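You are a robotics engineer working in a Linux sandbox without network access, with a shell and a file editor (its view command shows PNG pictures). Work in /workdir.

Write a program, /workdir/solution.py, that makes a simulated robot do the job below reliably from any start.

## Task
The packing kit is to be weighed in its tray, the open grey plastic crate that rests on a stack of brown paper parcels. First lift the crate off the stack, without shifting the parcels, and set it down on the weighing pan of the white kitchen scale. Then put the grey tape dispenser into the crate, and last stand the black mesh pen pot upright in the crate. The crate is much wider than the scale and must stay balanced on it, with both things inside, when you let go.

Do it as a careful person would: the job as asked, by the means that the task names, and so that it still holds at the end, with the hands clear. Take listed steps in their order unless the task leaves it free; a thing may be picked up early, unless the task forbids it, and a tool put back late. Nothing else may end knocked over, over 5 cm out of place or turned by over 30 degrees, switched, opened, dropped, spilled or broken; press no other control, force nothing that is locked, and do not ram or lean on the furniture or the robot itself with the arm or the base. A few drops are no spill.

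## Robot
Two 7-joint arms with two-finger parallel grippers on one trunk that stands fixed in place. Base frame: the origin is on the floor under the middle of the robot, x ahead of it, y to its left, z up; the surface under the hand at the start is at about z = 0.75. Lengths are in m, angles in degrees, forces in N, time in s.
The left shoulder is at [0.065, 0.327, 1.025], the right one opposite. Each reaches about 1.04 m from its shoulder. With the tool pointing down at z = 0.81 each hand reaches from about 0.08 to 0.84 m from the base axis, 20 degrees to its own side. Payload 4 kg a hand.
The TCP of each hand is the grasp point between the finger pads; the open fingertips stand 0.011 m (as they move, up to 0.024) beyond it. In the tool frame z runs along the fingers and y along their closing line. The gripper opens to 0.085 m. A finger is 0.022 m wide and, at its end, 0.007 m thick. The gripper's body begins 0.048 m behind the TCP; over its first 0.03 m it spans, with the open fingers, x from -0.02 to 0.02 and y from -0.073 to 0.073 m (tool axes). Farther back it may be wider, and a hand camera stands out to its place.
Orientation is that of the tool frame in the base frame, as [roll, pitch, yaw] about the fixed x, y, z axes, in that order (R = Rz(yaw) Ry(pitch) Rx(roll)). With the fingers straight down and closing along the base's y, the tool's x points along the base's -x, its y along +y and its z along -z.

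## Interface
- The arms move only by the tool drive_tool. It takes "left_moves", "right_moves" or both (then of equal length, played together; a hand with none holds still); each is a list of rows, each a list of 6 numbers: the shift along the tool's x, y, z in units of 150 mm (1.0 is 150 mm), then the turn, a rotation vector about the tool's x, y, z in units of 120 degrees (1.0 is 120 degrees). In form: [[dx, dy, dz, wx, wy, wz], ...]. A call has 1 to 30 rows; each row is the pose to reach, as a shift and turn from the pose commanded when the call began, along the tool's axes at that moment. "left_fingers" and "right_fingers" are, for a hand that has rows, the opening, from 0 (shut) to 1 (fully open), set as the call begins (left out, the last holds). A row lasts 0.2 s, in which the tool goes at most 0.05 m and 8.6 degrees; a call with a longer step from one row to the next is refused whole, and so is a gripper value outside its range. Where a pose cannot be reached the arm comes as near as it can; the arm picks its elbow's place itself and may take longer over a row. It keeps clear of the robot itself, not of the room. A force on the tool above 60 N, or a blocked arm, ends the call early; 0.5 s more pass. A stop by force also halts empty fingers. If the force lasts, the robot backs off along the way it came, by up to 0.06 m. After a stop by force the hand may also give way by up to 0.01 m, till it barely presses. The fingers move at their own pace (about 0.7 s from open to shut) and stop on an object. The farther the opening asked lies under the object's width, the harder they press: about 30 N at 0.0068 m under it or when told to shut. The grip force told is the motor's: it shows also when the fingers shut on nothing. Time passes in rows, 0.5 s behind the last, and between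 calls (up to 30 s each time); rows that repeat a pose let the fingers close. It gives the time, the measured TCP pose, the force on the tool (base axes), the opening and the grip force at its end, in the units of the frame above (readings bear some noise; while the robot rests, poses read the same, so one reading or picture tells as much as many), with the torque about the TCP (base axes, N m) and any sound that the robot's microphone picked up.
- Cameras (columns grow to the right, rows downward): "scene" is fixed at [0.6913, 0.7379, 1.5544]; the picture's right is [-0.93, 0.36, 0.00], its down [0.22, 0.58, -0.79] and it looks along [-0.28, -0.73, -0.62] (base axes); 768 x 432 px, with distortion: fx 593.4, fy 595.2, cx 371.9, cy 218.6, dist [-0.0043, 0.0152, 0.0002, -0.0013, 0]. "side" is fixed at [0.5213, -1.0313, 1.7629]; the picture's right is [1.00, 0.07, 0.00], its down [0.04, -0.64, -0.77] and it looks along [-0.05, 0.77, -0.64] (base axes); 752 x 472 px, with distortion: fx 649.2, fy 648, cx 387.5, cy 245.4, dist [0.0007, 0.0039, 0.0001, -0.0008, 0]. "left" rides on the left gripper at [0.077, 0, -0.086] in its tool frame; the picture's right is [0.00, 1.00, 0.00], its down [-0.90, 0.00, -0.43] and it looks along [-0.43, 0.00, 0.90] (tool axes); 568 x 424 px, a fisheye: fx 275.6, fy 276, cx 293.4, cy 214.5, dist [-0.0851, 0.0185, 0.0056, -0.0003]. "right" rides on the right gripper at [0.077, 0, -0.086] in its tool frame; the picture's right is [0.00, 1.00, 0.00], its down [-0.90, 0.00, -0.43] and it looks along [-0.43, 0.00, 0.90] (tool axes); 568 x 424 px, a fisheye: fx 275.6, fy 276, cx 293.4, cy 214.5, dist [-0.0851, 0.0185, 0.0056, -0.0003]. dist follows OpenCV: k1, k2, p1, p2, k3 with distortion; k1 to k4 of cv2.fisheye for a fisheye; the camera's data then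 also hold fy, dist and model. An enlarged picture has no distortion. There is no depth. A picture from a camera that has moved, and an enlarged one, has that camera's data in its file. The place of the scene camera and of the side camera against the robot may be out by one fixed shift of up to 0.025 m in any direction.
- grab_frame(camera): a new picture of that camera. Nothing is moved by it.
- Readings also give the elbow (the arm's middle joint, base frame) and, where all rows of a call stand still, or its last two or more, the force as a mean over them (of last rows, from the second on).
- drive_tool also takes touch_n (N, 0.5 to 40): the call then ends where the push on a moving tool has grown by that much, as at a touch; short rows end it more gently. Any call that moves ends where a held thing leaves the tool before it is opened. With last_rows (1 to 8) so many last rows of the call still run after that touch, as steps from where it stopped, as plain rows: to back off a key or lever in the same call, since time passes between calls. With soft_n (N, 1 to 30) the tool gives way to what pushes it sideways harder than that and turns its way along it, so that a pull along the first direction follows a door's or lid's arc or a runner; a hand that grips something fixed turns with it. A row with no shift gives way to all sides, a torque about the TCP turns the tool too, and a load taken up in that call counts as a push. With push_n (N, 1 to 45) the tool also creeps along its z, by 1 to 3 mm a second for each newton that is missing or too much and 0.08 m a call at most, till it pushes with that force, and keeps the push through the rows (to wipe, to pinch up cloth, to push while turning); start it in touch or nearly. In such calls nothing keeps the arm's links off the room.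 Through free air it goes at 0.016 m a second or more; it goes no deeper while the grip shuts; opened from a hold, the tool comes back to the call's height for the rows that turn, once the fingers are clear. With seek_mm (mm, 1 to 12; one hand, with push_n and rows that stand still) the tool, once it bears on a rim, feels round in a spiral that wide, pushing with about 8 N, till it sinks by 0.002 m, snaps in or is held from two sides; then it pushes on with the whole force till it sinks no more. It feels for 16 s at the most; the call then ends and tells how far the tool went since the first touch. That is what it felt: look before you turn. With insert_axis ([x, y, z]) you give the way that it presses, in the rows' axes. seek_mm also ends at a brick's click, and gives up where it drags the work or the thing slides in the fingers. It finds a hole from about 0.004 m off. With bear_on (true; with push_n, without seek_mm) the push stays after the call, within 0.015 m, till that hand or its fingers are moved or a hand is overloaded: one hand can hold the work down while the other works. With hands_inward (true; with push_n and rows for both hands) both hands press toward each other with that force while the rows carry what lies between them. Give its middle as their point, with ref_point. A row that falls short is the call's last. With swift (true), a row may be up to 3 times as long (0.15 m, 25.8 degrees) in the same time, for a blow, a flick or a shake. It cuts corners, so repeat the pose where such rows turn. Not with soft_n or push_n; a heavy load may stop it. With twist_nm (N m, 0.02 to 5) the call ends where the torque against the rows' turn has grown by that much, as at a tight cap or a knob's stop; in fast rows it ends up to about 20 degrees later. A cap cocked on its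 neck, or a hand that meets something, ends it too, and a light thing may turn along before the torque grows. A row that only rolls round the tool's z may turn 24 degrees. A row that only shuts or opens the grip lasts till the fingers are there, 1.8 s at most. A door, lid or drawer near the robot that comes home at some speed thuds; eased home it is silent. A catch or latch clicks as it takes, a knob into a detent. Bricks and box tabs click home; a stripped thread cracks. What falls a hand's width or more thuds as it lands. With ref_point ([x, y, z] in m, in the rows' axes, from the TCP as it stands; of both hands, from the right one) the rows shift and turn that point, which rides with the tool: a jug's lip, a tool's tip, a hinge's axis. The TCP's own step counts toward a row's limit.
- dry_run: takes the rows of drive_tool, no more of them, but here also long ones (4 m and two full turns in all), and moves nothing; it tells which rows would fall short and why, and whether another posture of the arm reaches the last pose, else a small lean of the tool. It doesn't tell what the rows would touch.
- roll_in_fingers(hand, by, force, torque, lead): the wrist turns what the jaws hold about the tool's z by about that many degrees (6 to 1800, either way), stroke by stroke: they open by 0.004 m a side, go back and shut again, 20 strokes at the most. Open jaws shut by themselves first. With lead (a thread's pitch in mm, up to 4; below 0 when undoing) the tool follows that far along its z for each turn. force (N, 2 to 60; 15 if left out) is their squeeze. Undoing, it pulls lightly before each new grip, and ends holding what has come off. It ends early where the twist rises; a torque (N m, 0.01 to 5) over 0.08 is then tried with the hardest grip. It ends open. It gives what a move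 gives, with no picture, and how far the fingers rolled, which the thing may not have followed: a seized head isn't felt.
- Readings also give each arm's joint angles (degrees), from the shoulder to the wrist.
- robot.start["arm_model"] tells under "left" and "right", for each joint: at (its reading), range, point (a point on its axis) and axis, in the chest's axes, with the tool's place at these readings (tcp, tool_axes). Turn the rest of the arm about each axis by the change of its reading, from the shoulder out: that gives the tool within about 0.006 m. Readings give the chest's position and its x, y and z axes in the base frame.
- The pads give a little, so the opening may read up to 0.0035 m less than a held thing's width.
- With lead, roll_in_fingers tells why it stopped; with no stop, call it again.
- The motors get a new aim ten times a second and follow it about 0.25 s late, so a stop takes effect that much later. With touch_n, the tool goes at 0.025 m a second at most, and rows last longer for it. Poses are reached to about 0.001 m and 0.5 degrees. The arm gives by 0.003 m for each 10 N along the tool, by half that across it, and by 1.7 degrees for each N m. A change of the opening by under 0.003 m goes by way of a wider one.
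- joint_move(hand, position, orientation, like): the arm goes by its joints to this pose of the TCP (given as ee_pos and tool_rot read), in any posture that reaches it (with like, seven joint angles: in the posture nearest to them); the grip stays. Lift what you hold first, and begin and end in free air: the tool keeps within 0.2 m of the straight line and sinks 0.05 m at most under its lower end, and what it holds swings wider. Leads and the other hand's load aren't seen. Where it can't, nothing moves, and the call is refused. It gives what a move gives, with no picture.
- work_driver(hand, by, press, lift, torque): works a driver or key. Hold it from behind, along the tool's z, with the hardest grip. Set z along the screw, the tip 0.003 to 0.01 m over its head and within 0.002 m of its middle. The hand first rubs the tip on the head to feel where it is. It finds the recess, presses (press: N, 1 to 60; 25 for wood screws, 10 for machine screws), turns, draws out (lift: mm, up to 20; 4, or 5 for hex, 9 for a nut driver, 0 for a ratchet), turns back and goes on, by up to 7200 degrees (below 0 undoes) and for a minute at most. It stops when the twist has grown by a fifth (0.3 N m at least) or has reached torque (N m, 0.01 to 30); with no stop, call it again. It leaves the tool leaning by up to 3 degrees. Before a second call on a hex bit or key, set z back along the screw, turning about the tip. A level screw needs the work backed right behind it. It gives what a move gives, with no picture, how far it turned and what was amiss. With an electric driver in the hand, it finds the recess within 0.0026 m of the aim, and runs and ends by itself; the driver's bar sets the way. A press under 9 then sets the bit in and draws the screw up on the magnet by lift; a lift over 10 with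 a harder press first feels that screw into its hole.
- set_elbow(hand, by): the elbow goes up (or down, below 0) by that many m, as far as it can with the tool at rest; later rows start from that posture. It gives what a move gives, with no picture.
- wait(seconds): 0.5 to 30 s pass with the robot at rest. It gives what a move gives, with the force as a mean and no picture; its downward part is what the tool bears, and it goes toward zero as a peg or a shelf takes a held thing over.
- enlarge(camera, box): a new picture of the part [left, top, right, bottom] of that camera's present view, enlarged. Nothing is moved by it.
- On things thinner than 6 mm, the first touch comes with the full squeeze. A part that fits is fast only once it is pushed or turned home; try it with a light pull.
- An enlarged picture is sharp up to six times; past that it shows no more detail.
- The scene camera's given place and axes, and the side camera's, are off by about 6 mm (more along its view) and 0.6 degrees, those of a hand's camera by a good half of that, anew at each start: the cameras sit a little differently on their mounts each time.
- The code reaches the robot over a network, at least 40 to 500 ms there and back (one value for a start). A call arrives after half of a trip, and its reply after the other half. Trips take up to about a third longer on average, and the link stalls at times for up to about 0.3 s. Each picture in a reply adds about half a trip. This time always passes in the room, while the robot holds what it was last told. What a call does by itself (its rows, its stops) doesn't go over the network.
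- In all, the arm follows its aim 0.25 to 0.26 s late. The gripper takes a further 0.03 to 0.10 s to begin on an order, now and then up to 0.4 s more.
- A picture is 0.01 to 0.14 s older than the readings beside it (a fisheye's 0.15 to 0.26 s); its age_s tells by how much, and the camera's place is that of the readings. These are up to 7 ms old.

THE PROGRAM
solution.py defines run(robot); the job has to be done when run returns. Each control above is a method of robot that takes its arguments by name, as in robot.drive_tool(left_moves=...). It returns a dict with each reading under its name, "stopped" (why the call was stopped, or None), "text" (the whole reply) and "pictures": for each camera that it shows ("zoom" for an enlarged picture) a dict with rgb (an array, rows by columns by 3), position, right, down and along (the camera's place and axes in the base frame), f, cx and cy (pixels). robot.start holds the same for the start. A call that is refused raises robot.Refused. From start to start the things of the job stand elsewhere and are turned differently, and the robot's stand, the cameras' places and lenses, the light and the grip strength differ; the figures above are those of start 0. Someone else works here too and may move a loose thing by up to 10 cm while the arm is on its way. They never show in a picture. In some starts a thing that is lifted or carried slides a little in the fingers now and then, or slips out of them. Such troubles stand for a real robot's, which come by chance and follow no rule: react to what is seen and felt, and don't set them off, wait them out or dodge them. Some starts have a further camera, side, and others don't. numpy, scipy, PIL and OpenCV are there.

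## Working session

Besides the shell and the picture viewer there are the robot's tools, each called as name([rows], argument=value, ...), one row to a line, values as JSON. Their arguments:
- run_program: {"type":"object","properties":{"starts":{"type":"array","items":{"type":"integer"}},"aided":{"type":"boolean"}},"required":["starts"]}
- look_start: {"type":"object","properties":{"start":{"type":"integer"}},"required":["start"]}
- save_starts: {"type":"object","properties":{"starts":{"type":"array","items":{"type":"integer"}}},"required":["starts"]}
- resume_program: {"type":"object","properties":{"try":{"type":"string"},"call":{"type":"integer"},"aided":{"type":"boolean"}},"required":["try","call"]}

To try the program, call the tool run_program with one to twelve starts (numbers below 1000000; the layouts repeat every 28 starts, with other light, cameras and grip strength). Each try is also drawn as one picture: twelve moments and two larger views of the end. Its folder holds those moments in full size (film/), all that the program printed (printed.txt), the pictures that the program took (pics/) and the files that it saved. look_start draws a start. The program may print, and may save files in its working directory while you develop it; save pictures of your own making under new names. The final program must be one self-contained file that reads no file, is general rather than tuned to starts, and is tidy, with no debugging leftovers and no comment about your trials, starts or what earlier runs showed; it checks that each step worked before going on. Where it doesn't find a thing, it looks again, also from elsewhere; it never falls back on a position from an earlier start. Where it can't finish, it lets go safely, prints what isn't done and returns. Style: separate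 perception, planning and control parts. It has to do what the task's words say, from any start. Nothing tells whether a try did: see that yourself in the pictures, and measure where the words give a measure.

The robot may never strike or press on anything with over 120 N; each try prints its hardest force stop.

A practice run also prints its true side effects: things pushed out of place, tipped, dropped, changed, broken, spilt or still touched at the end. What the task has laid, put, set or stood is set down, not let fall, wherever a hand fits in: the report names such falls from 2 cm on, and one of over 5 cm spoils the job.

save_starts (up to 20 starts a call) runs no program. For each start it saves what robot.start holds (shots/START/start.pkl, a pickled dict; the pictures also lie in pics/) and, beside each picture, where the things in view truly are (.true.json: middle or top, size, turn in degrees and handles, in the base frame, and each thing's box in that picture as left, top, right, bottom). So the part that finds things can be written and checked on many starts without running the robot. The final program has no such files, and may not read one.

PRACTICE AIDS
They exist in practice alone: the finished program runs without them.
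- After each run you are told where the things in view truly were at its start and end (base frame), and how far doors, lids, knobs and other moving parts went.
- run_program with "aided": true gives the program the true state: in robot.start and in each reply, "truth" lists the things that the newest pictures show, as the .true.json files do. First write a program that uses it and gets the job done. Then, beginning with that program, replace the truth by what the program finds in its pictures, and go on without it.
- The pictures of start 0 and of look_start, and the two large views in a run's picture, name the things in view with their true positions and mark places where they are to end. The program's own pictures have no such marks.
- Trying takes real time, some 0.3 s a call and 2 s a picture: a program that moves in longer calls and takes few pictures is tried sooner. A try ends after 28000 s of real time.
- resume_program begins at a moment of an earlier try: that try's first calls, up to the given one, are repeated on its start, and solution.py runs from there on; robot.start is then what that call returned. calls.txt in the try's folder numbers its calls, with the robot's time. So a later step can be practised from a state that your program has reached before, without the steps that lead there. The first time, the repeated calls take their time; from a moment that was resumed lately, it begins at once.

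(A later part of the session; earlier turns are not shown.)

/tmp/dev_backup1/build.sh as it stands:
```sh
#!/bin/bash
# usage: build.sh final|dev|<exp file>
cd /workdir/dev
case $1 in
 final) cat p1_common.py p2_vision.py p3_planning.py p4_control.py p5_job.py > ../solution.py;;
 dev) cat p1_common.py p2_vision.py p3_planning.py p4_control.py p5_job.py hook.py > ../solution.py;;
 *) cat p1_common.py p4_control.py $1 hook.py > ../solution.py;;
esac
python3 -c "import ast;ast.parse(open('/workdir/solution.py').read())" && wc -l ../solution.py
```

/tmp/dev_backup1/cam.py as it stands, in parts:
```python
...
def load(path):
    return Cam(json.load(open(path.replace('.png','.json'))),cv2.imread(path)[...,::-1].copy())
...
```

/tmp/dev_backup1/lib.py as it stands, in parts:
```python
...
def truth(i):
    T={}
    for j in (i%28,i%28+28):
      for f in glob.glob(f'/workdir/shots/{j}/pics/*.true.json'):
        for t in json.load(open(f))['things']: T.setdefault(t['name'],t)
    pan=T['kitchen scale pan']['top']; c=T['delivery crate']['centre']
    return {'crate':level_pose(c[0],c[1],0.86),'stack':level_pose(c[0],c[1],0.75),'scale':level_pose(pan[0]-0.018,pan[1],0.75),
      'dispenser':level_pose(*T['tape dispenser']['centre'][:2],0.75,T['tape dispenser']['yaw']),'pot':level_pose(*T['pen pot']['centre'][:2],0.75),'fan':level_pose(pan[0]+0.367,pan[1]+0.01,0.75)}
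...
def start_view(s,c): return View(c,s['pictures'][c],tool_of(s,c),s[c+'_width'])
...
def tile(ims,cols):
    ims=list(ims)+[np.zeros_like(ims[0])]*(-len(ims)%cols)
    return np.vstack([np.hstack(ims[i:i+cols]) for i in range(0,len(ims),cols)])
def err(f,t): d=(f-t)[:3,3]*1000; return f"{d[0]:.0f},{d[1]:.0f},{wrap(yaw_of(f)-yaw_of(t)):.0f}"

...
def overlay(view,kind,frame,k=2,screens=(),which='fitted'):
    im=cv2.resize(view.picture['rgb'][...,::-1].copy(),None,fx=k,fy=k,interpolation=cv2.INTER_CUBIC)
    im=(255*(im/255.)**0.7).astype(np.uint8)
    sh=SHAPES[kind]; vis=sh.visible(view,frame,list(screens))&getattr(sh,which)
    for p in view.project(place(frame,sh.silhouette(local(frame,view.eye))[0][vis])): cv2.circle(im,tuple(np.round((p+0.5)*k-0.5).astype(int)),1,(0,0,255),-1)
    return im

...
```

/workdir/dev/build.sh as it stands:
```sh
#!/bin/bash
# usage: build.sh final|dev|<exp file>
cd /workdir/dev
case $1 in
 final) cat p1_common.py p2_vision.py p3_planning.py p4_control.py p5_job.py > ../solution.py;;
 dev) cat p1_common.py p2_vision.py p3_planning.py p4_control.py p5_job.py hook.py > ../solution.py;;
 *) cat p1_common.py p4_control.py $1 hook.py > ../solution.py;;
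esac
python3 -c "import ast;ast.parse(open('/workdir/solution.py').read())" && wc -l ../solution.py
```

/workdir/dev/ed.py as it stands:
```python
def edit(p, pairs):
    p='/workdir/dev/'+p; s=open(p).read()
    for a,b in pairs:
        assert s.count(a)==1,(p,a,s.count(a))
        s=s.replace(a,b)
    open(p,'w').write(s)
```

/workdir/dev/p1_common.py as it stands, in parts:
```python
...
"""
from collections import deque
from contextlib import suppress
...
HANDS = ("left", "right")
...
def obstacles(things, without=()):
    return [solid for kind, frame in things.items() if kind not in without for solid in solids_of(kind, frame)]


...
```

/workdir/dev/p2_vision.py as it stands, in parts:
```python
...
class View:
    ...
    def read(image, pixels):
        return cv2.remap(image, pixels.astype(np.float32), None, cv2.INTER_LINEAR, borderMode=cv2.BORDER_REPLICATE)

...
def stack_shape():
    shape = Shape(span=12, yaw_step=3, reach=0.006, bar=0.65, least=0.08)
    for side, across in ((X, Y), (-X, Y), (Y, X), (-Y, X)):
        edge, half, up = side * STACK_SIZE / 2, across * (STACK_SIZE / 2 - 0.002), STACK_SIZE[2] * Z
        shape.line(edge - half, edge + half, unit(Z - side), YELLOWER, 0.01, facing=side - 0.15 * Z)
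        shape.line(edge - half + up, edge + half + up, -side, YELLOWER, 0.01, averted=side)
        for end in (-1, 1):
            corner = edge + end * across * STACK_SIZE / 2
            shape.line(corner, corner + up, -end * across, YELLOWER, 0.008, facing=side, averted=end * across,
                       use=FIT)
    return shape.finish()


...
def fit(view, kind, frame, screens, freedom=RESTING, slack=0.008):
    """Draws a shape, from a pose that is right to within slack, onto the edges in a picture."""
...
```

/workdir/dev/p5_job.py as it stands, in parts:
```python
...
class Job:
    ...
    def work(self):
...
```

```bash
cd /workdir; cat dev/p4_control.py
```

```text
# ======================================================================================
# Control: the arms and the fingers, moving the empty hands, and carrying
# ======================================================================================

class Slip(Setback):
    """A held thing has left the fingers."""


class Stuck(Setback):
    """An arm finds no way from where it is."""


class Blocked(Setback):
    """A held thing found no rest at its goal: something may have been moved there."""


class Body:
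    """Drives the two hands along paths of tool poses and keeps their latest readings."""

    ROWS_A_CALL = 28
    SETTLING_ROWS = 2

    def __init__(self, robot):
        self.robot = robot
        self.readings = robot.start

    def tool(self, hand):
        rotation = Rotation.from_euler("xyz", self.readings[f"{hand}_tool_rot"], degrees=True)
        return pose(self.readings[f"{hand}_ee_pos"], rotation.as_matrix())

    def opening(self, hand):
        return self.readings[f"{hand}_width"]

    def joints(self, hand):
        return np.array(self.readings[f"{hand}_joint angles"])

    def _rows(self, hand, path):
        relative = np.linalg.inv(self.tool(hand)) @ np.asarray(path)
        turns = Rotation.from_matrix(relative[:, :3, :3]).as_rotvec(degrees=True)
        for index in range(1, len(turns)):
            if np.linalg.norm(turns[index] - turns[index - 1]) > 180.0:
                turns[index] -= 360.0 * unit(turns[index])
        return np.hstack([relative[:, :3, 3] / 0.15, turns / 120.0]).tolist()

    def _act(self, control, **arguments):
        """Makes one call and tells whether it ended at the touch that was asked for."""
        try:
            self.readings = control(**arguments)
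        except self.robot.Refused as refusal:
            raise Setback(f"a move was refused: {refusal}") from refusal
        stopped = self.readings["stopped"]
        if stopped and "left the tool" in stopped:
            raise Slip("the held thing slipped out of the fingers")
        if stopped and "as much as was asked" not in stopped:
            raise Setback(f"a move was stopped: {stopped}")
        return bool(stopped)

    def follow(self, paths, touch=None):
        """Plays the hands' paths together. With touch (N), tells whether a touch ended them early."""
        count = max(len(path) for path in paths.values())
        guard = {"touch_n": touch} if touch else {}
        for first in range(0, count, self.ROWS_A_CALL):
            last = first + self.ROWS_A_CALL
            steps = np.arange(first, last if last < count else count + self.SETTLING_ROWS)
            parts = {hand: path.take(steps, axis=0, mode="clip") for hand, path in paths.items()}
            moves = {f"{hand}_moves": self._rows(hand, part) for hand, part in parts.items()}
            if self._act(self.robot.drive_tool, **moves, **guard):
                return True
            for hand, part in parts.items():
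                if distance(self.tool(hand), part[-1]) > 0.008:
                    raise Setback(f"the {hand} hand fell short of its path")
        return False

    def can_follow(self, *stages):
        """Whether the robot says that the hands can follow the paths of one stage after another."""
        picks = {hand: [] for hand in stages[0]}
        for paths in stages:
            count = max(len(path) for path in paths.values())
            steps = np.unique(np.linspace(count - 1, 0, 30 // len(stages)).round().astype(int))
            for hand, path in paths.items():
                picks[hand].extend(path.take(steps, axis=0, mode="clip"))
        try:
            reply = self.robot.dry_run(**{f"{hand}_moves": self._rows(hand, poses) for hand, poses in picks.items()})
        except self.robot.Refused:
            return False
        return "fall short" not in reply["text"]

    def change_posture(self, hand, joints):
        """Takes the arm to the posture nearest these joint angles; the hand ends where it is."""
        self._act(self.robot.joint_move, hand=hand, position=self.readings[f"{hand}_ee_pos"],
                  orientation=self.readings[f"{hand}_tool_rot"], like=joints.tolist())

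    def set_fingers(self, hands, opening):
        """Opens the fingers to a width; at zero they shut with their full force."""
        if opening and all(abs(self.opening(hand) - opening) < 0.003 for hand in hands):
            return
        arguments = {}
        for hand in hands:
            arguments[f"{hand}_moves"] = [[0.0] * 6] * 5
            arguments[f"{hand}_fingers"] = min(opening / FULL_OPENING, 1.0)
        self._act(self.robot.drive_tool, **arguments)

    def weigh(self, hands):
        """The steady load that these hands bear on average; below zero where they press down."""
        self._act(self.robot.wait, seconds=0.5)
        return -np.mean([self.readings[f"{hand}_mean force"][2] for hand in hands])


class Pilot:
    """Moves the empty hands about, clear of the things and of each other."""

    def __init__(self, body, arms, eyes, scene):
        self.body, self.arms, self.eyes, self.scene = body, arms, eyes, scene

    def solids_round(self, hand, without=()):
        return [*self.scene.solids(without), hand_solid(self.body.tool(OTHER[hand]))]

    def way_to(self, hand, goal, opening):
        """A way for the empty hand that meets nothing, or None."""
        return self.arms[hand].route(self.body.tool(hand), goal, hand_balls(opening), self.solids_round(hand), FREE)

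    def go_to_first(self, hand, goals):
        """Takes the hand to the first of the goals that it can get to."""
        for goal in goals[:12]:
            way = self.way_to(hand, goal, self.body.opening(hand))
            if way is not None and self.body.can_follow({hand: way}):
                self.body.follow({hand: way})
                return
        raise Stuck(f"the {hand} hand finds no free way")

    def go_straight(self, goals, step, touch=None):
        return self.body.follow({hand: self.arms[hand].line(self.body.tool(hand), goal, step)
                                 for hand, goal in goals.items()}, touch)

    def unwind(self, hand):
        """Gives an arm whose joints have wound up its usual posture back. The hand must be high in free air."""
        usual = self.arms[hand].usual_joints(self.body.tool(hand))
        if np.abs(self.body.joints(hand) - usual)[::2].max() > 70.0:
            with suppress(Setback):
                self.body.change_posture(hand, usual)

    def rest(self, hand):
        """Takes the hand out of the way; or, if the arm is too wound up for that, part of the way."""
        rest, tool = self.arms[hand].rest, self.body.tool(hand)
        if distance(tool, rest) > 0.02:
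            part_ways = [pose(rest[:3, 3] + share * (tool - rest)[:3, 3] * (0.5, 1.0, 0.0), tool[:3, :3])
                         for share in (0.0, 0.5, 1.0)]
            self.go_to_first(hand, [rest, *part_ways])
            self.unwind(hand)

    def look_at(self, point, hand=None, eyes_used=(), turned_by=0.0):
        """Takes a picture round a point with the given hand, or else with the one on its side."""
        if hand is None:
            hand = "left" if point[1] > 0.0 else "right"
            self.rest(OTHER[hand])
        arm, tool = self.arms[hand], self.body.tool(hand)
        lookouts = arm.lookouts(tool, point, self.solids_round(hand), obstacles(self.scene.things), eyes_used)
        self.go_to_first(hand, lookouts[np.abs(arm.heading(lookouts) - arm.heading(tool)) >= turned_by])
        self.body.set_fingers([hand], FULL_OPENING)
        return self.eyes.look(hand)


class Porter:
    """Takes a thing with one hand or both, carries it and sets it down."""

    RETAKES_ALLOWED = 4

    def __init__(self, pilot):
        self.pilot, self.body, self.eyes, self.scene = pilot, pilot.body, pilot.eyes, pilot.scene
        self.held = None        # the thing in the fingers
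        self.grasps = {}        # for each hand on it, the tool in the thing's frame

    # ---- Taking ----

    def take(self, kind, grasps, ways):
        """Goes along the ways to just over a thing, sees that all is still as planned, and grips it."""
        self.body.set_fingers(list(grasps), HANDLING[kind].opening)
        self.body.follow(ways)
        views = {hand: self.eyes.look(hand) for hand in grasps}
        self.scene.confirm(next(iter(views.values())), kind)
        if kind == "crate":
            self.scene.glance(views["right"], ("scale", *LOOSE))
        self.grip(kind, grasps)

    def grip(self, kind, grasps):
        """Reaches down from just over a thing, looks once more and shuts the fingers."""
        handling, frame, hands = HANDLING[kind], self.scene.things[kind], list(grasps)
        waiting = {hand: frame @ grasp @ handling.back_off for hand, grasp in grasps.items()}
        self.pilot.go_straight(waiting, CAREFUL)
        try:
            if self.pilot.go_straight({hand: frame @ grasp for hand, grasp in grasps.items()}, GUARDED, touch=5.0):
                raise Setback(f"a finger met something on its way to the {kind}")
            if not is_still_there(self.eyes.look(hands[0]), kind, self.scene.things):
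                raise Setback(f"the {kind} isn't between the fingers")
            self.body.set_fingers(hands, 0.0)
            if self.holding(kind, hands) != hands:
                raise Setback(f"the fingers got no proper hold on the {kind}")
        except Setback:
            self.body.set_fingers(hands, handling.opening)
            self.pilot.go_straight(waiting, CAREFUL)
            raise
        self.held = kind
        self.grasps.update({hand: np.linalg.inv(frame) @ self.body.tool(hand) for hand in hands})

    def holding(self, kind, hands):
        """Those of the hands whose fingers are as far apart as they are on this thing."""
        least, most = HANDLING[kind].widths
        return [hand for hand in hands if least <= self.body.opening(hand) <= most]

    def retake_crate(self, hand):
        """Takes hold again with the hand that has lost the crate, while the other one keeps its wall up."""
        print(f"The crate has slipped from the {hand} hand, which takes hold again.")
        things, keeper = self.scene.things, OTHER[hand]
        self.open_and_back_off([hand], HANDLING["crate"].opening)
        del self.grasps[hand]
        sighting = best_of([recognise(self.eyes.look(side), "crate", things, things["crate"], FALLS_WITHIN["crate"],
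                                      fallen=True) for side in HANDS])
        if sighting is None:
            raise Slip("it isn't seen how the crate hangs")
        crate = things["crate"] = sighting.frame
        squared = pose(self.body.tool(keeper)[:3, 3], (crate @ self.grasps[keeper])[:3, :3])
        self.pilot.go_straight({keeper: squared}, GUARDED)
        self.grasps[keeper] = np.linalg.inv(crate) @ self.body.tool(keeper)
        self.grip("crate", {hand: wall_grasps(self.pilot.arms[hand], crate, crate)[0]})

    # ---- Carrying ----

    def held_pose(self):
        hand, grasp = next(iter(self.grasps.items()))
        return self.body.tool(hand) @ np.linalg.inv(grasp)

    def carry(self, frames, touch=None):
        """Takes the held thing through these poses. With touch (N), tells whether a touch ended that early."""
        try:
            touched = self.body.follow({hand: frames @ grasp for hand, grasp in self.grasps.items()}, touch)
        finally:
            self.scene.things[self.held] = self.held_pose()
        if len(self.holding(self.held, self.grasps)) < len(self.grasps):
            raise Slip(f"the fingers have lost their hold on the {self.held}")
        return touched

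    def carry_straight(self, goal, step):
        self.carry(thing_line(self.held_pose(), goal, step))

    def laden_way(self, hand, kind, grasp, start, spot):
        """The tool's way with a loose thing in the fingers to over a spot, above the crate's rim; or None."""
        load = OUTLINES[kind].copy()
        load[:, :3] = local(grasp, load[:, :3])
        balls = np.vstack([hand_balls(HANDLING[kind].opening), load])
        return self.pilot.arms[hand].route(start, shifted(spot, 0.125 * Z) @ grasp, balls,
                                           self.pilot.solids_round(hand, without=(kind,)), LADEN)

    def bring_thing(self, goal):
        (hand, grasp), = self.grasps.items()
        way = self.laden_way(hand, self.held, grasp, self.body.tool(hand), goal)
        if way is None:
            raise Setback(f"there is no free way for the {self.held}")
        self.carry(way @ np.linalg.inv(grasp))

    def regard_crate(self):
        """Sees how the crate hangs in the fingers, in which it may have slid, and that the scale is still there."""
        view = self.eyes.look("right")
        sighting = track(view, "crate", self.scene.things, held=True)
        if sighting is not None:
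            self.scene.things["crate"] = sighting.frame
            self.grasps = {hand: np.linalg.inv(sighting.frame) @ self.body.tool(hand) for hand in HANDS}
        self.scene.glance(view, ["scale"])

    def bring_crate(self, goal):
        """Lifts the crate clear and carries it over its goal, with a look before each stretch."""
        start = lifted(self.held_pose())
        self.carry_straight(start, GUARDED)
        for share, step in ((0.5, LADEN), (1.0, LADEN), (1.0, CAREFUL)):
            self.regard_crate()
            self.carry_straight(part_way(start, over(goal, start[2, 3]), share), step)

    # ---- Setting down ----

    def lower(self, goal):
        """Lowers the held thing toward a goal, and tells whether something has taken its weight."""
        for _ in range(4):
            here = self.held_pose()
            close = over(goal, min(here[2, 3], goal[2, 3] + 0.025))
            path = [*thing_line(here, close, GUARDED), *thing_line(close, shifted(goal, -0.015 * Z), CREEPING)]
            if not self.carry(np.array(path), HANDLING[self.held].touch):
                break
            for _ in range(4):
                load = self.body.weigh(self.grasps)
                if load < 0.5:
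                    return True
                self.carry_straight(shifted(self.held_pose(), -(0.0005 + 0.0003 * load) * Z), CREEPING)
        return False

    def set_down(self, goal):
        """Brings the held thing to a goal, and lets go once it rests there."""
        kind = self.held
        for _ in range(2):
            (self.bring_crate if kind == "crate" else self.bring_thing)(goal)
            above = self.held_pose()
            if self.lower(goal) and self.held_pose()[2, 3] - goal[2, 3] < HANDLING[kind].leeway:
                self.let_go(list(self.grasps))
                self.scene.things[kind] = goal
                self.scene.dropped.discard(kind)
                return
            self.carry_straight(above, CAREFUL)
        raise Blocked(f"the {kind} didn't come to rest where it should")

    def deliver(self, goal, home):
        """Sets the held thing down at its goal; failing that, back at its home."""
        for _ in range(self.RETAKES_ALLOWED):
            try:
                self.set_down(goal)
                return
            except Slip:
                holding = self.holding(self.held, self.grasps)
                if self.held != "crate" or len(holding) != 1:
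                    raise
                self.retake_crate(OTHER[holding[0]])
            except Setback:
                if self.held:
                    self.set_down(home)
                raise
        raise Slip("the crate keeps slipping")

    def open_and_back_off(self, hands, opening):
        self.body.set_fingers(hands, opening)
        back_off = WALL_BACK_OFF if self.held == "crate" else BACK_OFF
        self.pilot.go_straight({hand: self.body.tool(hand) @ back_off for hand in hands}, CAREFUL)

    def let_go(self, hands):
        try:
            self.open_and_back_off(hands, min(max(map(self.body.opening, hands)) + 0.02, FULL_OPENING))
        finally:
            self.held, self.grasps = None, {}

    def abandon(self):
        """Leaves the hands empty after a setback. What they still hold is lowered first, till it rests."""
        if self.held is None:
            return
        kind, hands = self.held, list(self.grasps)
        self.grasps = {hand: self.grasps[hand] for hand in self.holding(kind, hands)}
        if self.grasps:
            with suppress(Setback):
                self.lower(shifted(self.held_pose(), -0.3 * Z))
        self.scene.dropped.add(kind)
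        self.scene.lose(kind)
        self.let_go(hands)
```

```bash
cd /workdir; cat dev/p5_job.py; cat dev/hook.py; cat dev/lib.py; cat dev/t_start.py; cat dev/t_aside.py; cat dev/t_bare.py
```

```text
# ======================================================================================
# The job
# ======================================================================================

class Job:
    """Does whichever step is next till all is seen to be done."""

    STEPS_ALLOWED = 24

    def __init__(self, robot):
        self.body, self.scene = Body(robot), Scene()
        self.things = self.scene.things
        self.eyes = Eyes(robot, self.body)
        self.arms = {hand: Arm(hand, robot.start) for hand in HANDS}
        self.pilot = Pilot(self.body, self.arms, self.eyes, self.scene)
        self.porter = Porter(self.pilot)

    # ---- Looking ----

    def find(self, kind, views=(), likely=None, looks=14):
        """Finds a thing in the given views, else by looking at its likely place, else at one place after another."""
        views = list(views)
        if self.scene.spot(kind, views):
            return
        near = self.things.get("scale", self.body.tool("right"))[:3, 3] if likely is None else likely
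        for count in range(looks):
            if likely is not None and count < 2:
                point = np.array([*near[:2], support_height(self.things, near) + 0.05])
            else:
                point = next_place_to_search(views, obstacles(self.things), near)
            views.append(self.pilot.look_at(point, eyes_used=[view.eye for view in views]))
            if self.scene.spot(kind, views[-1:]):
                return
        raise Setback(f"the {kind} is nowhere to be seen")

    def survey(self):
        """Finds everything, and on the way the errors of the cameras' mounts."""
        for hand in HANDS:
            self.pilot.unwind(hand)
        for kind in ("crate", "scale"):
            self.find(kind, self.eyes.views)
        for hand, kind in (("right", "scale"), ("left", "crate")):
            self.pilot.look_at(place(self.things[kind], 0.03 * Z), hand, turned_by=80.0)
        self.find("stack", self.eyes.views, likely=part_way(self.things["crate"], self.things["scale"], 0.65)[:3, 3])
        landmarks = {kind: levelled(kind, self.things[kind]) for kind in ("crate", "stack", "scale")}
        self.things.update(self.eyes.calibrate(landmarks))
        self.things["crate"] = right_way_round(self.eyes.views, self.things)
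        with suppress(Setback):
            self.find("fan", self.eyes.views, looks=4)
        for kind in LOOSE:
            self.find(kind, self.eyes.views)
        self.scene.surveyed = True

    def inspect(self):
        """Looks at the scale's front, which the crate leaves free, and then into the crate from above."""
        self.pilot.rest("left")
        front = place(self.things["scale"], BUTTON_MIDDLE * (1.2, 0.0, 1.2))
        self.scene.confirm(self.pilot.look_at(front, "right"), "scale")
        view = self.pilot.look_at(place(self.things["crate"], 0.02 * Z), "right")
        for kind in ("crate", *self.packed()):
            self.scene.confirm(view, kind)

    def packed(self):
        return [kind for kind in LOOSE if {kind, "crate"} <= set(self.things) and is_in_crate(self.things, kind)]

    # ---- The crate ----

    def move_crate(self):
        berth = plan_berth(self.things)
        for kind in LOOSE:
            if is_in_the_way(self.arms.values(), self.things, kind, berth):
                self.set_aside(kind, berth)
                return
        home = level_pose(*place(self.things["stack"], STACK_SIZE * Z), yaw_of(self.things["crate"]))
        self.porter.take("crate", *self.choose_wall_grasps(berth))
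        for kind in self.packed():
            self.scene.lose(kind)
        self.porter.deliver(berth, home)
        self.inspect()

    def choose_wall_grasps(self, berth):
        """A grasp for each hand by which the arms can take the crate all the way, and the ways there."""
        crate, handling = self.things["crate"], HANDLING["crate"]
        start = lifted(crate)
        stations = np.array([crate, *thing_line(start, over(berth, start[2, 3]), 0.1), berth])
        lefts, rights = (wall_grasps(self.arms[hand], crate, berth)[:4] for hand in HANDS)
        for left, right in sorted(np.ndindex(len(lefts), len(rights)), key=sum):
            grasps = {"left": lefts[left], "right": rights[right]}
            ways = {hand: self.arms[hand].route(self.body.tool(hand), crate @ grasp @ handling.back_off,
                                                hand_balls(handling.opening), self.scene.solids(), FREE)
                    for hand, grasp in grasps.items()}
            if (all(way is not None for way in ways.values())
                    and self.body.can_follow(ways, {hand: stations @ grasp for hand, grasp in grasps.items()})):
                return grasps, ways
        raise Stuck("the hands can't reach the crate")

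    # ---- The dispenser and the pot ----

    def set_aside(self, kind, berth):
        """Moves a thing out of the crate's way onto bare table; the black pot stays on ground that shows it."""
        print(f"The {kind} is in the crate's way and is set aside first.")
        for anchor in ["pot" if kind == "pot" else "scale"] * 3 + ["scale"]:
            bare = BareTable(self.eyes.views, self.things, anchor)
            if self.transfer(kind, spots_on_table(self.things, kind, berth, bare), [footprint(berth)]):
                return
            solids = [*obstacles(self.things), footprint(berth)]
            self.pilot.look_at(next_place_to_search(self.eyes.views, solids, self.things[kind][:3, 3]))
        raise Stuck(f"there is no place to set the {kind} aside")

    def pack(self, kind):
        if not self.transfer(kind, spots_in_crate(self.things, kind)):
            raise Stuck(f"there is no way to get the {kind} into the crate")

    def transfer(self, kind, spots, kept_free=()):
        """Takes a loose thing to the best of the spots that it can get to. Tells whether there was one."""
        handling, tools = HANDLING[kind], {hand: self.body.tool(hand) for hand in HANDS}
        for plan in plan_transfers(self.arms.values(), tools, self.things, kind, spots, kept_free)[:8]:
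            hand = plan.arm.hand
            self.pilot.rest(OTHER[hand])
            taking, setting = self.things[kind] @ plan.grasp, plan.spot @ plan.grasp
            way = self.pilot.way_to(hand, taking @ handling.back_off, handling.opening)
            onward = self.porter.laden_way(hand, kind, plan.grasp, taking, plan.spot)
            if way is None or onward is None:
                continue
            if self.body.can_follow(*({hand: np.array(leg)} for leg in (way, [taking], onward, [setting]))):
                self.porter.take(kind, {hand: plan.grasp}, {hand: way})
                self.porter.deliver(plan.spot, home=self.things[kind])
                self.scene.confirm(self.eyes.look(hand), kind)
                return True
        return False

    # ---- The whole ----

    def undone(self):
        """The things that aren't known to have been set down where they belong, in the task's order."""
        done = set(self.packed())
        if {"crate", "scale"} <= set(self.things) and crate_is_on_pan(self.things):
            done.add("crate")
        return [kind for kind in ("crate", *LOOSE) if kind not in done or kind in self.scene.dropped]

    def next_step(self):
        """Does one step, and tells whether the job was then seen to be done."""
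        self.porter.abandon()
        if not self.scene.surveyed:
            self.survey()
        for kind, last in list(self.scene.lost.items()):
            self.find(kind, likely=last[:3, 3])
        steps = self.undone()
        if not steps:
            self.inspect()
            return not self.undone()
        if steps[0] == "crate":
            self.move_crate()
        else:
            self.pack(steps[0])
        return False

    def withdraw(self):
        """Leaves both hands empty and clear of everything."""
        with suppress(Setback):
            self.porter.abandon()
        for hand in HANDS:
            with suppress(Setback):
                self.pilot.rest(hand)

    def work(self):
        for _ in range(self.STEPS_ALLOWED):
            try:
                if self.next_step():
                    return
            except Setback as setback:
                print(f"Setback: {setback}.")
                if isinstance(setback, Stuck):
                    self.withdraw()
                if isinstance(setback, Blocked):
                    for kind in set(LOOSE) - {self.porter.held}:
                        self.scene.lose(kind)


def run(robot):
    job = Job(robot)
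    try:
        job.work()
    finally:
        job.withdraw()
    wants = {"crate": "the crate isn't seen to be set down on the scale's pan",
             "dispenser": "the tape dispenser isn't seen to be set down in the crate",
             "pot": "the pen pot isn't seen to be stood upright in the crate"}
    left = [wants[kind] for kind in job.undone()]
    print("Not done: " + "; ".join(left) + "." if left else "Done: the kit stands in its crate on the scale.")


# ---- development only ----
import pickle as _pickle, time as _time, traceback as _tb
_state = {'n': 0, 't': 0.0, 'depth': 0, 'truth': {}}
def _log(*a):
    with open('log.txt', 'a') as f: print(f"[{_state['n']:3d} {_state['t']:6.1f}]" + ' ' * _state['depth'], *a, file=f)
def _fmt(x):
    if isinstance(x, np.ndarray) and x.shape == (4, 4): return f"({x[0,3]:.4f},{x[1,3]:.4f},{x[2,3]:.4f} y{yaw_of(x):.1f} t{tilt_of(x):.1f})"
    if isinstance(x, Sighting): return f"<{x.kind} {_fmt(x.frame)} {x.score:.2f}/{x.seen:.2f}>"
    if isinstance(x, View): return f"<view {x.hand} {getattr(x,'call','')}>"
    if isinstance(x, (float, np.floating)): return f"{x:.4f}"
    if isinstance(x, (str, bool, int, np.bool_)) or x is None: return str(x)
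    if isinstance(x, Arm): return x.hand
    return '.'
def _trace(owner, name):
    f = getattr(owner, name) if owner else globals()[name]
    def g(*a, **k):
        args = ' '.join(s for s in map(_fmt, a) if s != '.')
        quiet = name in ('track', 'recognise', 'can_follow', 'plan_berth', 'is_in_the_way', 'spot', 'confirm', 'weigh', 'is_still_there', 'right_way_round')
        if not quiet: _log(name, args)
        if name == 'calibrate': _state['cal'] = 1
        _state['depth'] += 1; t = _time.process_time()
        try: r = f(*a, **k)
        except Exception as e:
            _state['depth'] -= 1; _log(name, args if quiet else '', 'RAISED', repr(e)); raise
        _state['depth'] -= 1; t = _time.process_time() - t
        if quiet and not (name == 'can_follow' and r) and not (name == 'track' and _state.get('cal')): _log(name, args, '->', _fmt(r), f"{t:.1f}s" if t > 1 else '')
        if name in ('survey', 'inspect'): _log('THINGS', {k: _fmt(v) for k, v in a[0].things.items()})
        if name == 'calibrate': _state['cal'] = 0; _log('MOUNTS', {h: (np.round(m[:3,3]*1000,1).tolist(), np.round(Rotation.from_matrix(m[:3,:3]).as_rotvec(degrees=True),2).tolist()) for h, m in a[0].mounts.items()})
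        if name == 'look': r.call = _state['n']
        return r
    if owner: setattr(owner, name, g)
    else: globals()[name] = g
for _c, _ns in ((Job, 'find survey inspect move_crate set_aside pack transfer withdraw'), (Scene, 'spot confirm'), (Pilot, 'rest look_at'),
                (Porter, 'take grip retake_crate bring_crate bring_thing lower set_down let_go'), (Body, 'change_posture weigh')):
    for _n in _ns.split(): _trace(_c, _n)
for _n in 'track recognise plan_berth is_in_the_way is_still_there right_way_round'.split(): _trace(None, _n)
_trace(Body, 'can_follow'); _trace(Eyes, 'calibrate'); _trace(Eyes, 'look')
class _Recorder:
    def __init__(s, robot):
        s._r = robot; s.Refused = robot.Refused; s.start = robot.start; s._f = open('record.pkl', 'wb'); s._put('start', {}, robot.start)
    def _put(s, name, args, rep):
        if isinstance(rep, dict):
            _state['t'] = rep.get('time_s', _state['t'])
            if rep.get('stopped') or 'heard' in rep['text']: _log('!', (rep.get('stopped') or '')[:90], [l for l in rep['text'].splitlines() if 'heard' in l])
            if name == 'dry_run' and 'fall short' in rep['text']: _log('!', rep['text'][:300].replace('\n', ' '))
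            for t in rep.get('truth') or []:
                if t['name'] in ('delivery crate', 'tape dispenser', 'pen pot', 'kitchen scale pan'):
                    v = (t.get('centre') or t.get('top'), t.get('yaw'), t.get('tilt'))
                    if _state['truth'].get(t['name']) != v and name in ('start', 'grab_frame'): _log('   TRUE', t['name'], *v); _state['truth'][t['name']] = v
            if rep.get('pictures'):
                rep = dict(rep); rep['pictures'] = {k: dict(v, rgb=cv2.imencode('.png', v['rgb'])[1]) for k, v in rep['pictures'].items() if name == 'grab_frame' or (name == 'start' and k in HANDS)}
        _pickle.dump((name, args, rep), s._f); s._f.flush()
    def __getattr__(s, name):
        def call(**a):
            _state['n'] += 1
            try: rep = getattr(s._r, name)(**a)
            except s.Refused as e:
                s._put(name, a, 'REFUSED ' + str(e)); _log('! REFUSED', e); raise
            s._put(name, a, rep); return rep
        return call
_run = run
def run(robot):
    try: _run(_Recorder(robot))
    except Exception:
        _log(_tb.format_exc()); print(_tb.format_exc()[-700:])
import sys,pickle,json,glob,time
exec(''.join(open(f'/workdir/dev/{n}.py').read() for n in ('p1_common','p2_vision','p3_planning','p4_control','p5_job','rec')))
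def truth(i):
    T={}
    for j in (i%28,i%28+28):
      for f in glob.glob(f'/workdir/shots/{j}/pics/*.true.json'):
        for t in json.load(open(f))['things']: T.setdefault(t['name'],t)
    pan=T['kitchen scale pan']['top']; c=T['delivery crate']['centre']
    return {'crate':level_pose(c[0],c[1],0.86),'stack':level_pose(c[0],c[1],0.75),'scale':level_pose(pan[0]-0.018,pan[1],0.75),
      'dispenser':level_pose(*T['tape dispenser']['centre'][:2],0.75,T['tape dispenser']['yaw']),'pot':level_pose(*T['pen pot']['centre'][:2],0.75),'fan':level_pose(pan[0]+0.367,pan[1]+0.01,0.75)}
def tool_of(s,h): return pose(s[h+'_ee_pos'],Rotation.from_euler('xyz',s[h+'_tool_rot'],degrees=True).as_matrix())
def start_view(s,c): return View(c,s['pictures'][c],tool_of(s,c),s[c+'_width'])
def draw(view,sights,k=1,mask=False):
    im=cv2.resize(view.picture['rgb'][...,::-1].copy(),None,fx=k,fy=k,interpolation=cv2.INTER_CUBIC)
    if mask:
        m=cv2.resize(view.usable,None,fx=k,fy=k,interpolation=cv2.INTER_NEAREST); im[m==0,2]=np.minimum(255,im[m==0,2].astype(int)+70)
    for s in sights:
        m=s and s.matches
        if m is None or m.view is not view: continue
        e=m.errors(s.frame); px=view.project(place(s.frame,m.points)); tol=1.3*max(1,0.0008*276/distance(view.frame,s.frame))
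        for p,w,er in zip(px,m.weights,e):
            cv2.circle(im,tuple(np.round((p+0.5)*k-0.5).astype(int)),1,(0,255,0) if w>0.5 and abs(er)<tol else (255,0,255),-1)
    return im
def views_of(d):
    V=[]; last=None
    for n,(name,a,rep) in enumerate(records(d)):
        if not isinstance(rep,dict): continue
        if 'left_ee_pos' in rep: last=rep
        if name in('start','grab_frame'):
            for h,p in rep['pictures'].items():
                v=View(h,p,tool_of(last,h),last[h+'_width']); v.call=n; v.truth={t['name']:t for t in rep.get('truth') or []}; V.append(v)
    return V
def tile(ims,cols):
    ims=list(ims)+[np.zeros_like(ims[0])]*(-len(ims)%cols)
    return np.vstack([np.hstack(ims[i:i+cols]) for i in range(0,len(ims),cols)])
def err(f,t): d=(f-t)[:3,3]*1000; return f"{d[0]:.0f},{d[1]:.0f},{wrap(yaw_of(f)-yaw_of(t)):.0f}"

import re
def true_frames(t):
    out={}
    if 'delivery crate' in t: c=t['delivery crate']; out['crate']=level_pose(*c['centre'][:2],c['centre'][2]-0.06,c['yaw']+90)
    if 'kitchen scale pan' in t: p=t['kitchen scale pan']['top']; out['scale']=level_pose(p[0]-0.018,p[1],0.75)
    if 'tape dispenser' in t and not t['tape dispenser']['tilt']: c=t['tape dispenser']; out['dispenser']=level_pose(*c['centre'][:2],c['centre'][2]-0.036,c['yaw'])
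    if 'pen pot' in t and not t['pen pot']['tilt']: c=t['pen pot']; out['pot']=level_pose(*c['centre'][:2],c['centre'][2]-0.049)
    return out
def run_views(d,calibrated=True):
    d='/workdir/runs/'+d; V=views_of(d)
    line=[l for l in open(d+'/log.txt') if 'MOUNTS' in l][0]; M=eval(line[line.index('{'):])
    known={}
    for v in V:
        t,r=M[v.hand]; v.mount=pose(np.array(t)/1000,Rotation.from_rotvec(r,degrees=True).as_matrix())
        if calibrated: v.frame=v.stated@v.mount; v.doubt=np.zeros(6)
        v.true=true_frames(v.truth); known.update(v.true); v.known=dict(known)
    return V
def overlay(view,kind,frame,k=2,screens=(),which='fitted'):
    im=cv2.resize(view.picture['rgb'][...,::-1].copy(),None,fx=k,fy=k,interpolation=cv2.INTER_CUBIC)
    im=(255*(im/255.)**0.7).astype(np.uint8)
    sh=SHAPES[kind]; vis=sh.visible(view,frame,list(screens))&getattr(sh,which)
    for p in view.project(place(frame,sh.silhouette(local(frame,view.eye))[0][vis])): cv2.circle(im,tuple(np.round((p+0.5)*k-0.5).astype(int)),1,(0,0,255),-1)
    return im

def crop(view,kind,frame,size=300,dots=True,screens=(),which='fitted',span=0.11):
    """A rectified close view, centred on the thing."""
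    mid=place(frame,[(0,0,0.04)])[0]; z=unit(mid-view.eye); x=unit(np.cross(view.frame[:3,1],z)); y=np.cross(z,x)
    t=np.linspace(-span,span,size); P=mid+t[None,:,None]*x+t[:,None,None]*y
    im=cv2.remap(view.picture['rgb'][...,::-1].copy(),view.project(P).astype(np.float32),None,cv2.INTER_CUBIC)
    im=(255*(im/255.)**0.7).astype(np.uint8)
    if dots:
        sh=SHAPES[kind]; vis=sh.visible(view,frame,list(screens))&getattr(sh,which)
        pts=sh.silhouette(local(frame,view.eye))[0]
        d=place(frame,pts[vis])-view.eye; D=np.linalg.norm(mid-view.eye); uv=np.stack([d@x,d@y],1)/(d@z)[:,None]*D
        for p in (uv+span)/(2*span)*(size-1): cv2.circle(im,tuple(np.round(p).astype(int)),1,(0,0,255),-1)
    return im
RUNS=[p.split('/')[-2] for p in sorted(glob.glob('/workdir/runs/*/log.txt')) if 'TRUE' in open(p).read()]

def samples(kind,far=0.5,runs=None,per=9):
    """(view, true pose, screens) with the thing well in view."""
    out=[]
    for d in runs or RUNS:
        seen=[]; n=0
        for v in run_views(d):
            f=v.true.get(kind)
            if f is None or distance(v.frame,f)>far: continue
            if kind=='crate' and (v.truth['delivery crate']['tilt'] or min(abs(f[2,3]-0.86),abs(f[2,3]-0.768))>0.002): continue
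            scr=obstacles(v.known,without=(kind,))
            if v.sees(place(f,SHAPES[kind].points),scr).mean()<(0.35 if kind=='crate' else 0.6): continue
            rel=local(f,v.eye)
            if any(np.linalg.norm(rel-r)<0.03 and distance(f,g)<0.03 for r,g in seen): continue
            seen.append((rel,f)); v.run=d; del v.soft; out.append((v,f,scr)); n+=1
            if n>=per: break
    return out
def tune(kind,build,P,S,steps,rounds=3,pull=0.03,only=None):
    def value(P):
        SHAPES[kind]=build(P); tot=[]
        for v,f,scr in S:
            s=fit(v,kind,f,scr,slack=0.003); tot.append(s.score-pull*min(distance(s.frame,f)/0.001,5))
        return np.mean(tot)
    best=value(P); print('start',round(best,4))
    for step in steps:
        for k in only or P:
            for sg in (1,-1):
                moved=False
                while True:
                    Q=dict(P); Q[k]+=sg*step; q=value(Q)
                    if q<=best+1e-4: break
                    P,best,moved=Q,q,True
                if moved: break
        print(step,round(best,4),{k:round(x,4) for k,x in P.items()},flush=True)
    value(P); return P
exec(open('/workdir/dev/lib.py').read())
cv2.setNumThreads(1)
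kinds=sys.argv[1].split(',')
for i in map(int,sys.argv[2:]):
    s=pickle.load(open(f'/workdir/shots/{i}/start.pkl','rb')); T=truth(i); out=[]; things={}
    V=[start_view(s,h) for h in HANDS]
    for k in kinds:
        t=time.time(); S=[]
        if k=='stack' and 'crate' not in things: continue
        for v in V:
            mid,r=(things['crate'],0.04) if k=='stack' else (pose(v.eye+0.15*v.frame[:3,2]),0.5)
            S+=list(sightings_near(v,k,things,mid,r))
        b=best_of(S); good=[x for x in S if distance(x.frame,T[k])<0.025]; bad=[x for x in S if distance(x.frame,T[k])>=0.025 and x.seen>=SHAPES[k].least]
        if b: things[k]=b.frame
        g=[max([(round(float(x.score),2),round(float(x.seen),2)) for x in good if x.matches and x.matches.view is v],default=0) for v in V]
        out.append(f"{k[:3]} "+(f"{err(b.frame,T[k])} {b.score:.2f}/{b.seen:.2f}" if b else f"NONE")+(f' {g}' if len(kinds)<2 else '')+f" ({max([x.score for x in bad],default=0):.2f})"+(f" {time.time()-t:.0f}s" if i<2 else ''))
    print(i,'|'.join(out),flush=True)
exec(open('/workdir/dev/lib.py').read())
ims=[]
for i in range(28):
    s=pickle.load(open(f'/workdir/shots/{i}/start.pkl','rb')); T=truth(i); berth=plan_berth(T); arms=[Arm(h,s) for h in HANDS]
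    for kind in LOOSE:
        if not is_in_the_way(arms,T,kind,berth): continue
        V=[start_view(s,h) for h in HANDS]; b=BareTable(V,T,'pot' if kind=='pot' else 'scale')
        fr,co=spots_on_table(T,kind,berth,b); P=plan_transfers(arms,{h:tool_of(s,h) for h in HANDS},T,kind,(fr,co),[footprint(berth)])
        print(i,kind,np.round(T[kind][:2,3],2),'gap',round(float(clearance(T[kind],OUTLINES[kind],[footprint(berth)])),3),'berth',np.round(berth[:2,3],3),yaw_of(berth).round(),len(fr),len(P),P and (P[0].arm.hand,np.round(P[0].spot[:2,3],2)))
exec(open('/workdir/dev/lib.py').read())
d,kind,anchor,n=sys.argv[1],sys.argv[2],sys.argv[3],int(sys.argv[4])
V=run_views(d)[:n]; T=truth(int(d.split('start')[1])); berth=plan_berth(T)
b=BareTable(V,T,anchor)
ims=[]
for v in V:
    c,k=v.from_above(b.xs,b.ys,TABLE_Z); g=np.dstack(np.broadcast_arrays(b.xs[:,None],b.ys[None,:],TABLE_Z))
    im=cv2.remap(v.picture['rgb'][...,::-1].copy(),v.project(g).astype(np.float32),None,cv2.INTER_LINEAR); im=(255*(im/255.)**0.6).astype(np.uint8)
    one=BareTable([v],T,anchor); im[one.room>0,1]=np.minimum(255,im[one.room>0,1].astype(int)+70); ims.append(im[::-1,::-1])
im=np.dstack([np.clip(b.room*2500,0,255).astype(np.uint8)]*3); im[footprint(berth).gap(b.grid)<0,2]=200
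fr,co=spots_on_table(T,kind,berth,b); print(len(fr),np.round(co[:3],2),[ (np.round(f[:2,3],3).tolist(),round(yaw_of(f))) for f in fr[:3]])
ims.append(im[::-1,::-1])
cv2.imwrite('/workdir/dev/s1.png',cv2.resize(tile(ims,3),None,fx=1.4,fy=1.4))
```

```bash
cd /workdir; dev/build.sh dev; python3 dev/t_start.py crate,scale,stack 23 11 37 9; python3 - <<'E'
exec(open('/workdir/dev/lib.py').read())
ims=[]
for i in (23,37,11):
    s=pickle.load(open(f'/workdir/shots/{i}/start.pkl','rb')); T=truth(i)
    for h in HANDS:
        v=start_view(s,h); scr=obstacles(T,without=('stack',))
        f=fit(v,'stack',T['stack'],scr,slack=0.012); print(i,h,round(f.score,2),round(f.seen,3),err(f.frame,T['stack']))
        ims.append(overlay(v,'stack',T['stack'],1,scr))
cv2.imwrite('/workdir/dev/s1.png',tile(ims,2))
E
```

```text
1814 ../solution.py
23 cra 2,-1,0 0.94/0.48 (0.76)|sca -7,-2,0 0.99/0.99 (0.49)|sta NONE (0.00)
11 cra -1,-3,-0 0.93/0.50 (0.78)|sca -4,-1,-0 0.99/0.99 (0.45)|sta -9,-2,-0 0.72/0.09 (0.00)
37 cra 3,-2,-0 0.94/0.50 (0.77)|sca -2,-2,0 0.99/0.99 (0.49)|sta NONE (0.00)
9 cra -4,-3,-0 0.91/0.36 (0.77)|sca 1,-1,-0 0.99/0.99 (0.00)|sta NONE (0.00)
23 left 0.0 0.0 0,0,0
23 right 0.66 0.074 -9,0,0
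37 left 0.0 0.0 0,0,0
37 right 0.7 0.075 -8,-3,-0
11 left 0.0 0.0 0,0,0
11 right 0.74 0.09 -8,-2,-0
```

View /workdir/dev/s1.png

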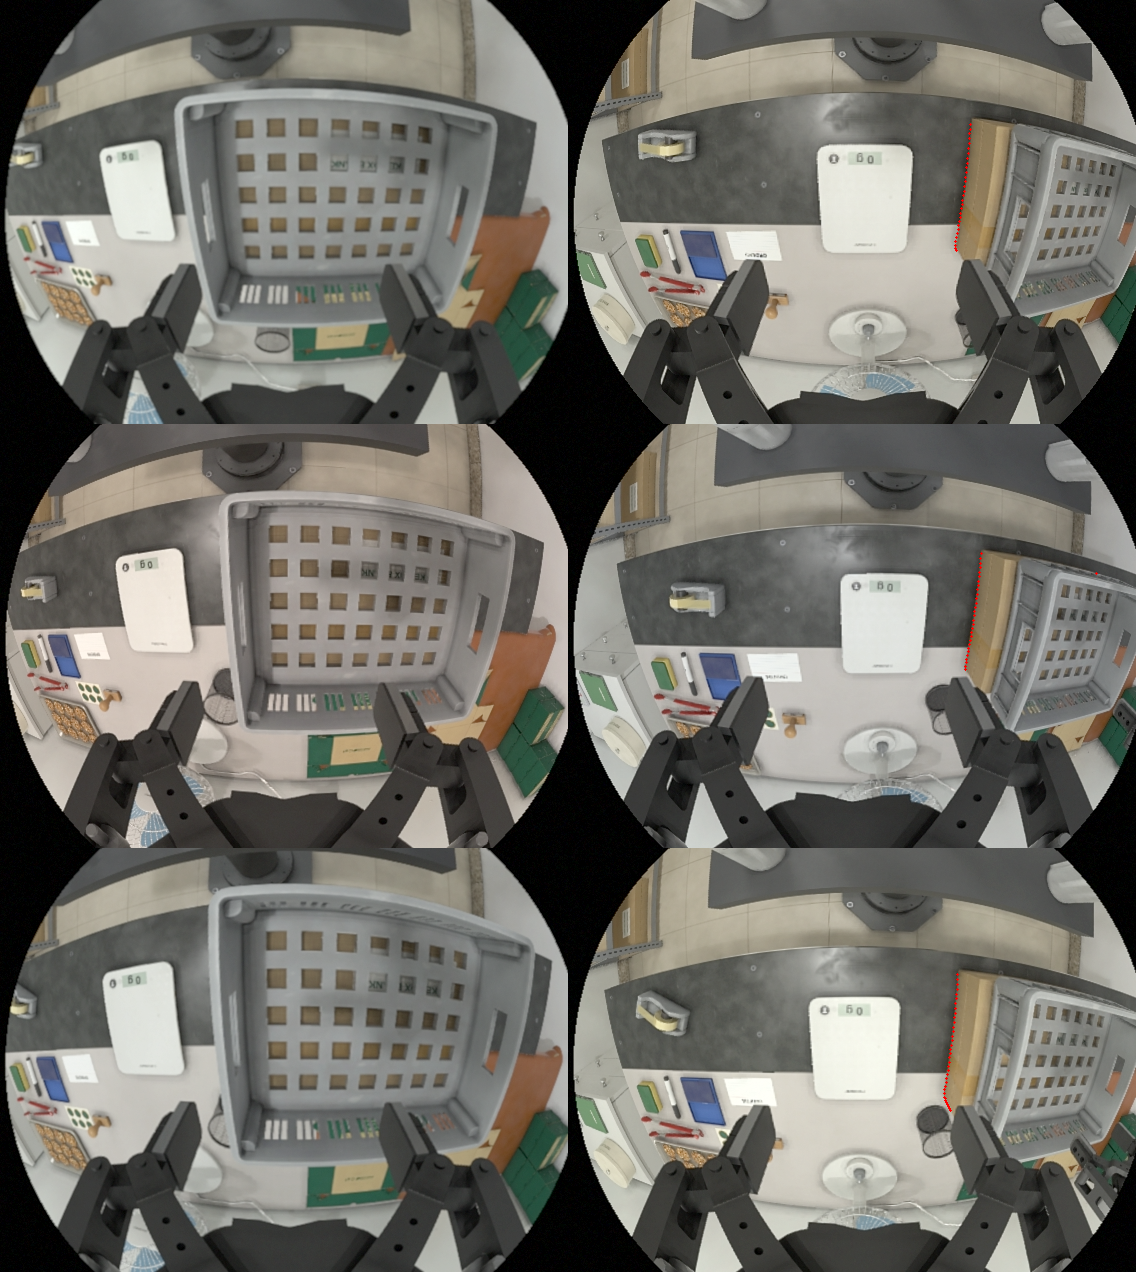

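```bash
cd /workdir; python3 - <<'E'
exec(open('/workdir/dev/ed.py').read())
edit('p2_vision.py',[("bar=0.65, least=0.08","bar=0.62, least=0.06")])
edit('p1_common.py',[("from collections import deque","from collections import Counter, deque")])
edit('p5_job.py',[("    STEPS_ALLOWED = 24\n","    STEPS_ALLOWED = 30\n    REPEATS_ALLOWED = 5     # of one and the same setback\n"),
("""    def work(self):
        for _ in range(self.STEPS_ALLOWED):
""","""    def work(self):
        setbacks = Counter()
        for _ in range(self.STEPS_ALLOWED):
"""),
("""                print(f"Setback: {setback}.")
""","""                print(f"Setback: {setback}.")
                setbacks[str(setback)] += 1
                if setbacks[str(setback)] > self.REPEATS_ALLOWED:
                    return
""")])
E
cat dev/ed.py; dev/build.sh dev; cat dev/summ.py
```

```text
def edit(p, pairs):
    p='/workdir/dev/'+p; s=open(p).read()
    for a,b in pairs:
        assert s.count(a)==1,(p,a,s.count(a))
        s=s.replace(a,b)
    open(p,'w').write(s)
1819 ../solution.py
import pickle, json, glob, numpy as np
for i in range(40):
    s=pickle.load(open(f'shots/{i}/start.pkl','rb'))
    T={}
    for f in glob.glob(f'shots/{i}/pics/*.true.json'):
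        for t in json.load(open(f))['things']:
            T.setdefault(t['name'],t)
    def d(n):
        t=T.get(n)
        if not t: return n+' MISSING'
        return f"{t.get('centre',t.get('top'))} y{t.get('yaw')}"
    print(i,list(s['pictures']), 'L',s['left_ee_pos'],'R',s['right_ee_pos'],'chest',s['chest position'])
    print('   crate',d('delivery crate'),'scale',d('kitchen scale'),'pan',d('kitchen scale pan'))
    print('   tape',d('tape dispenser'),'pot',d('pen pot'), 'parcel', d('wrapped pack of box blanks'))
    print('   sizes',[T[n]['size'] for n in ['delivery crate','kitchen scale','kitchen scale pan','tape dispenser','pen pot'] if n in T], [n for n in T if n not in ['delivery crate','kitchen scale','kitchen scale pan','tape dispenser','pen pot','crate','wrapped pack of box blanks','kitchen scale tare button','top green box blank tuck flap','green box blank tuck flap']])
```

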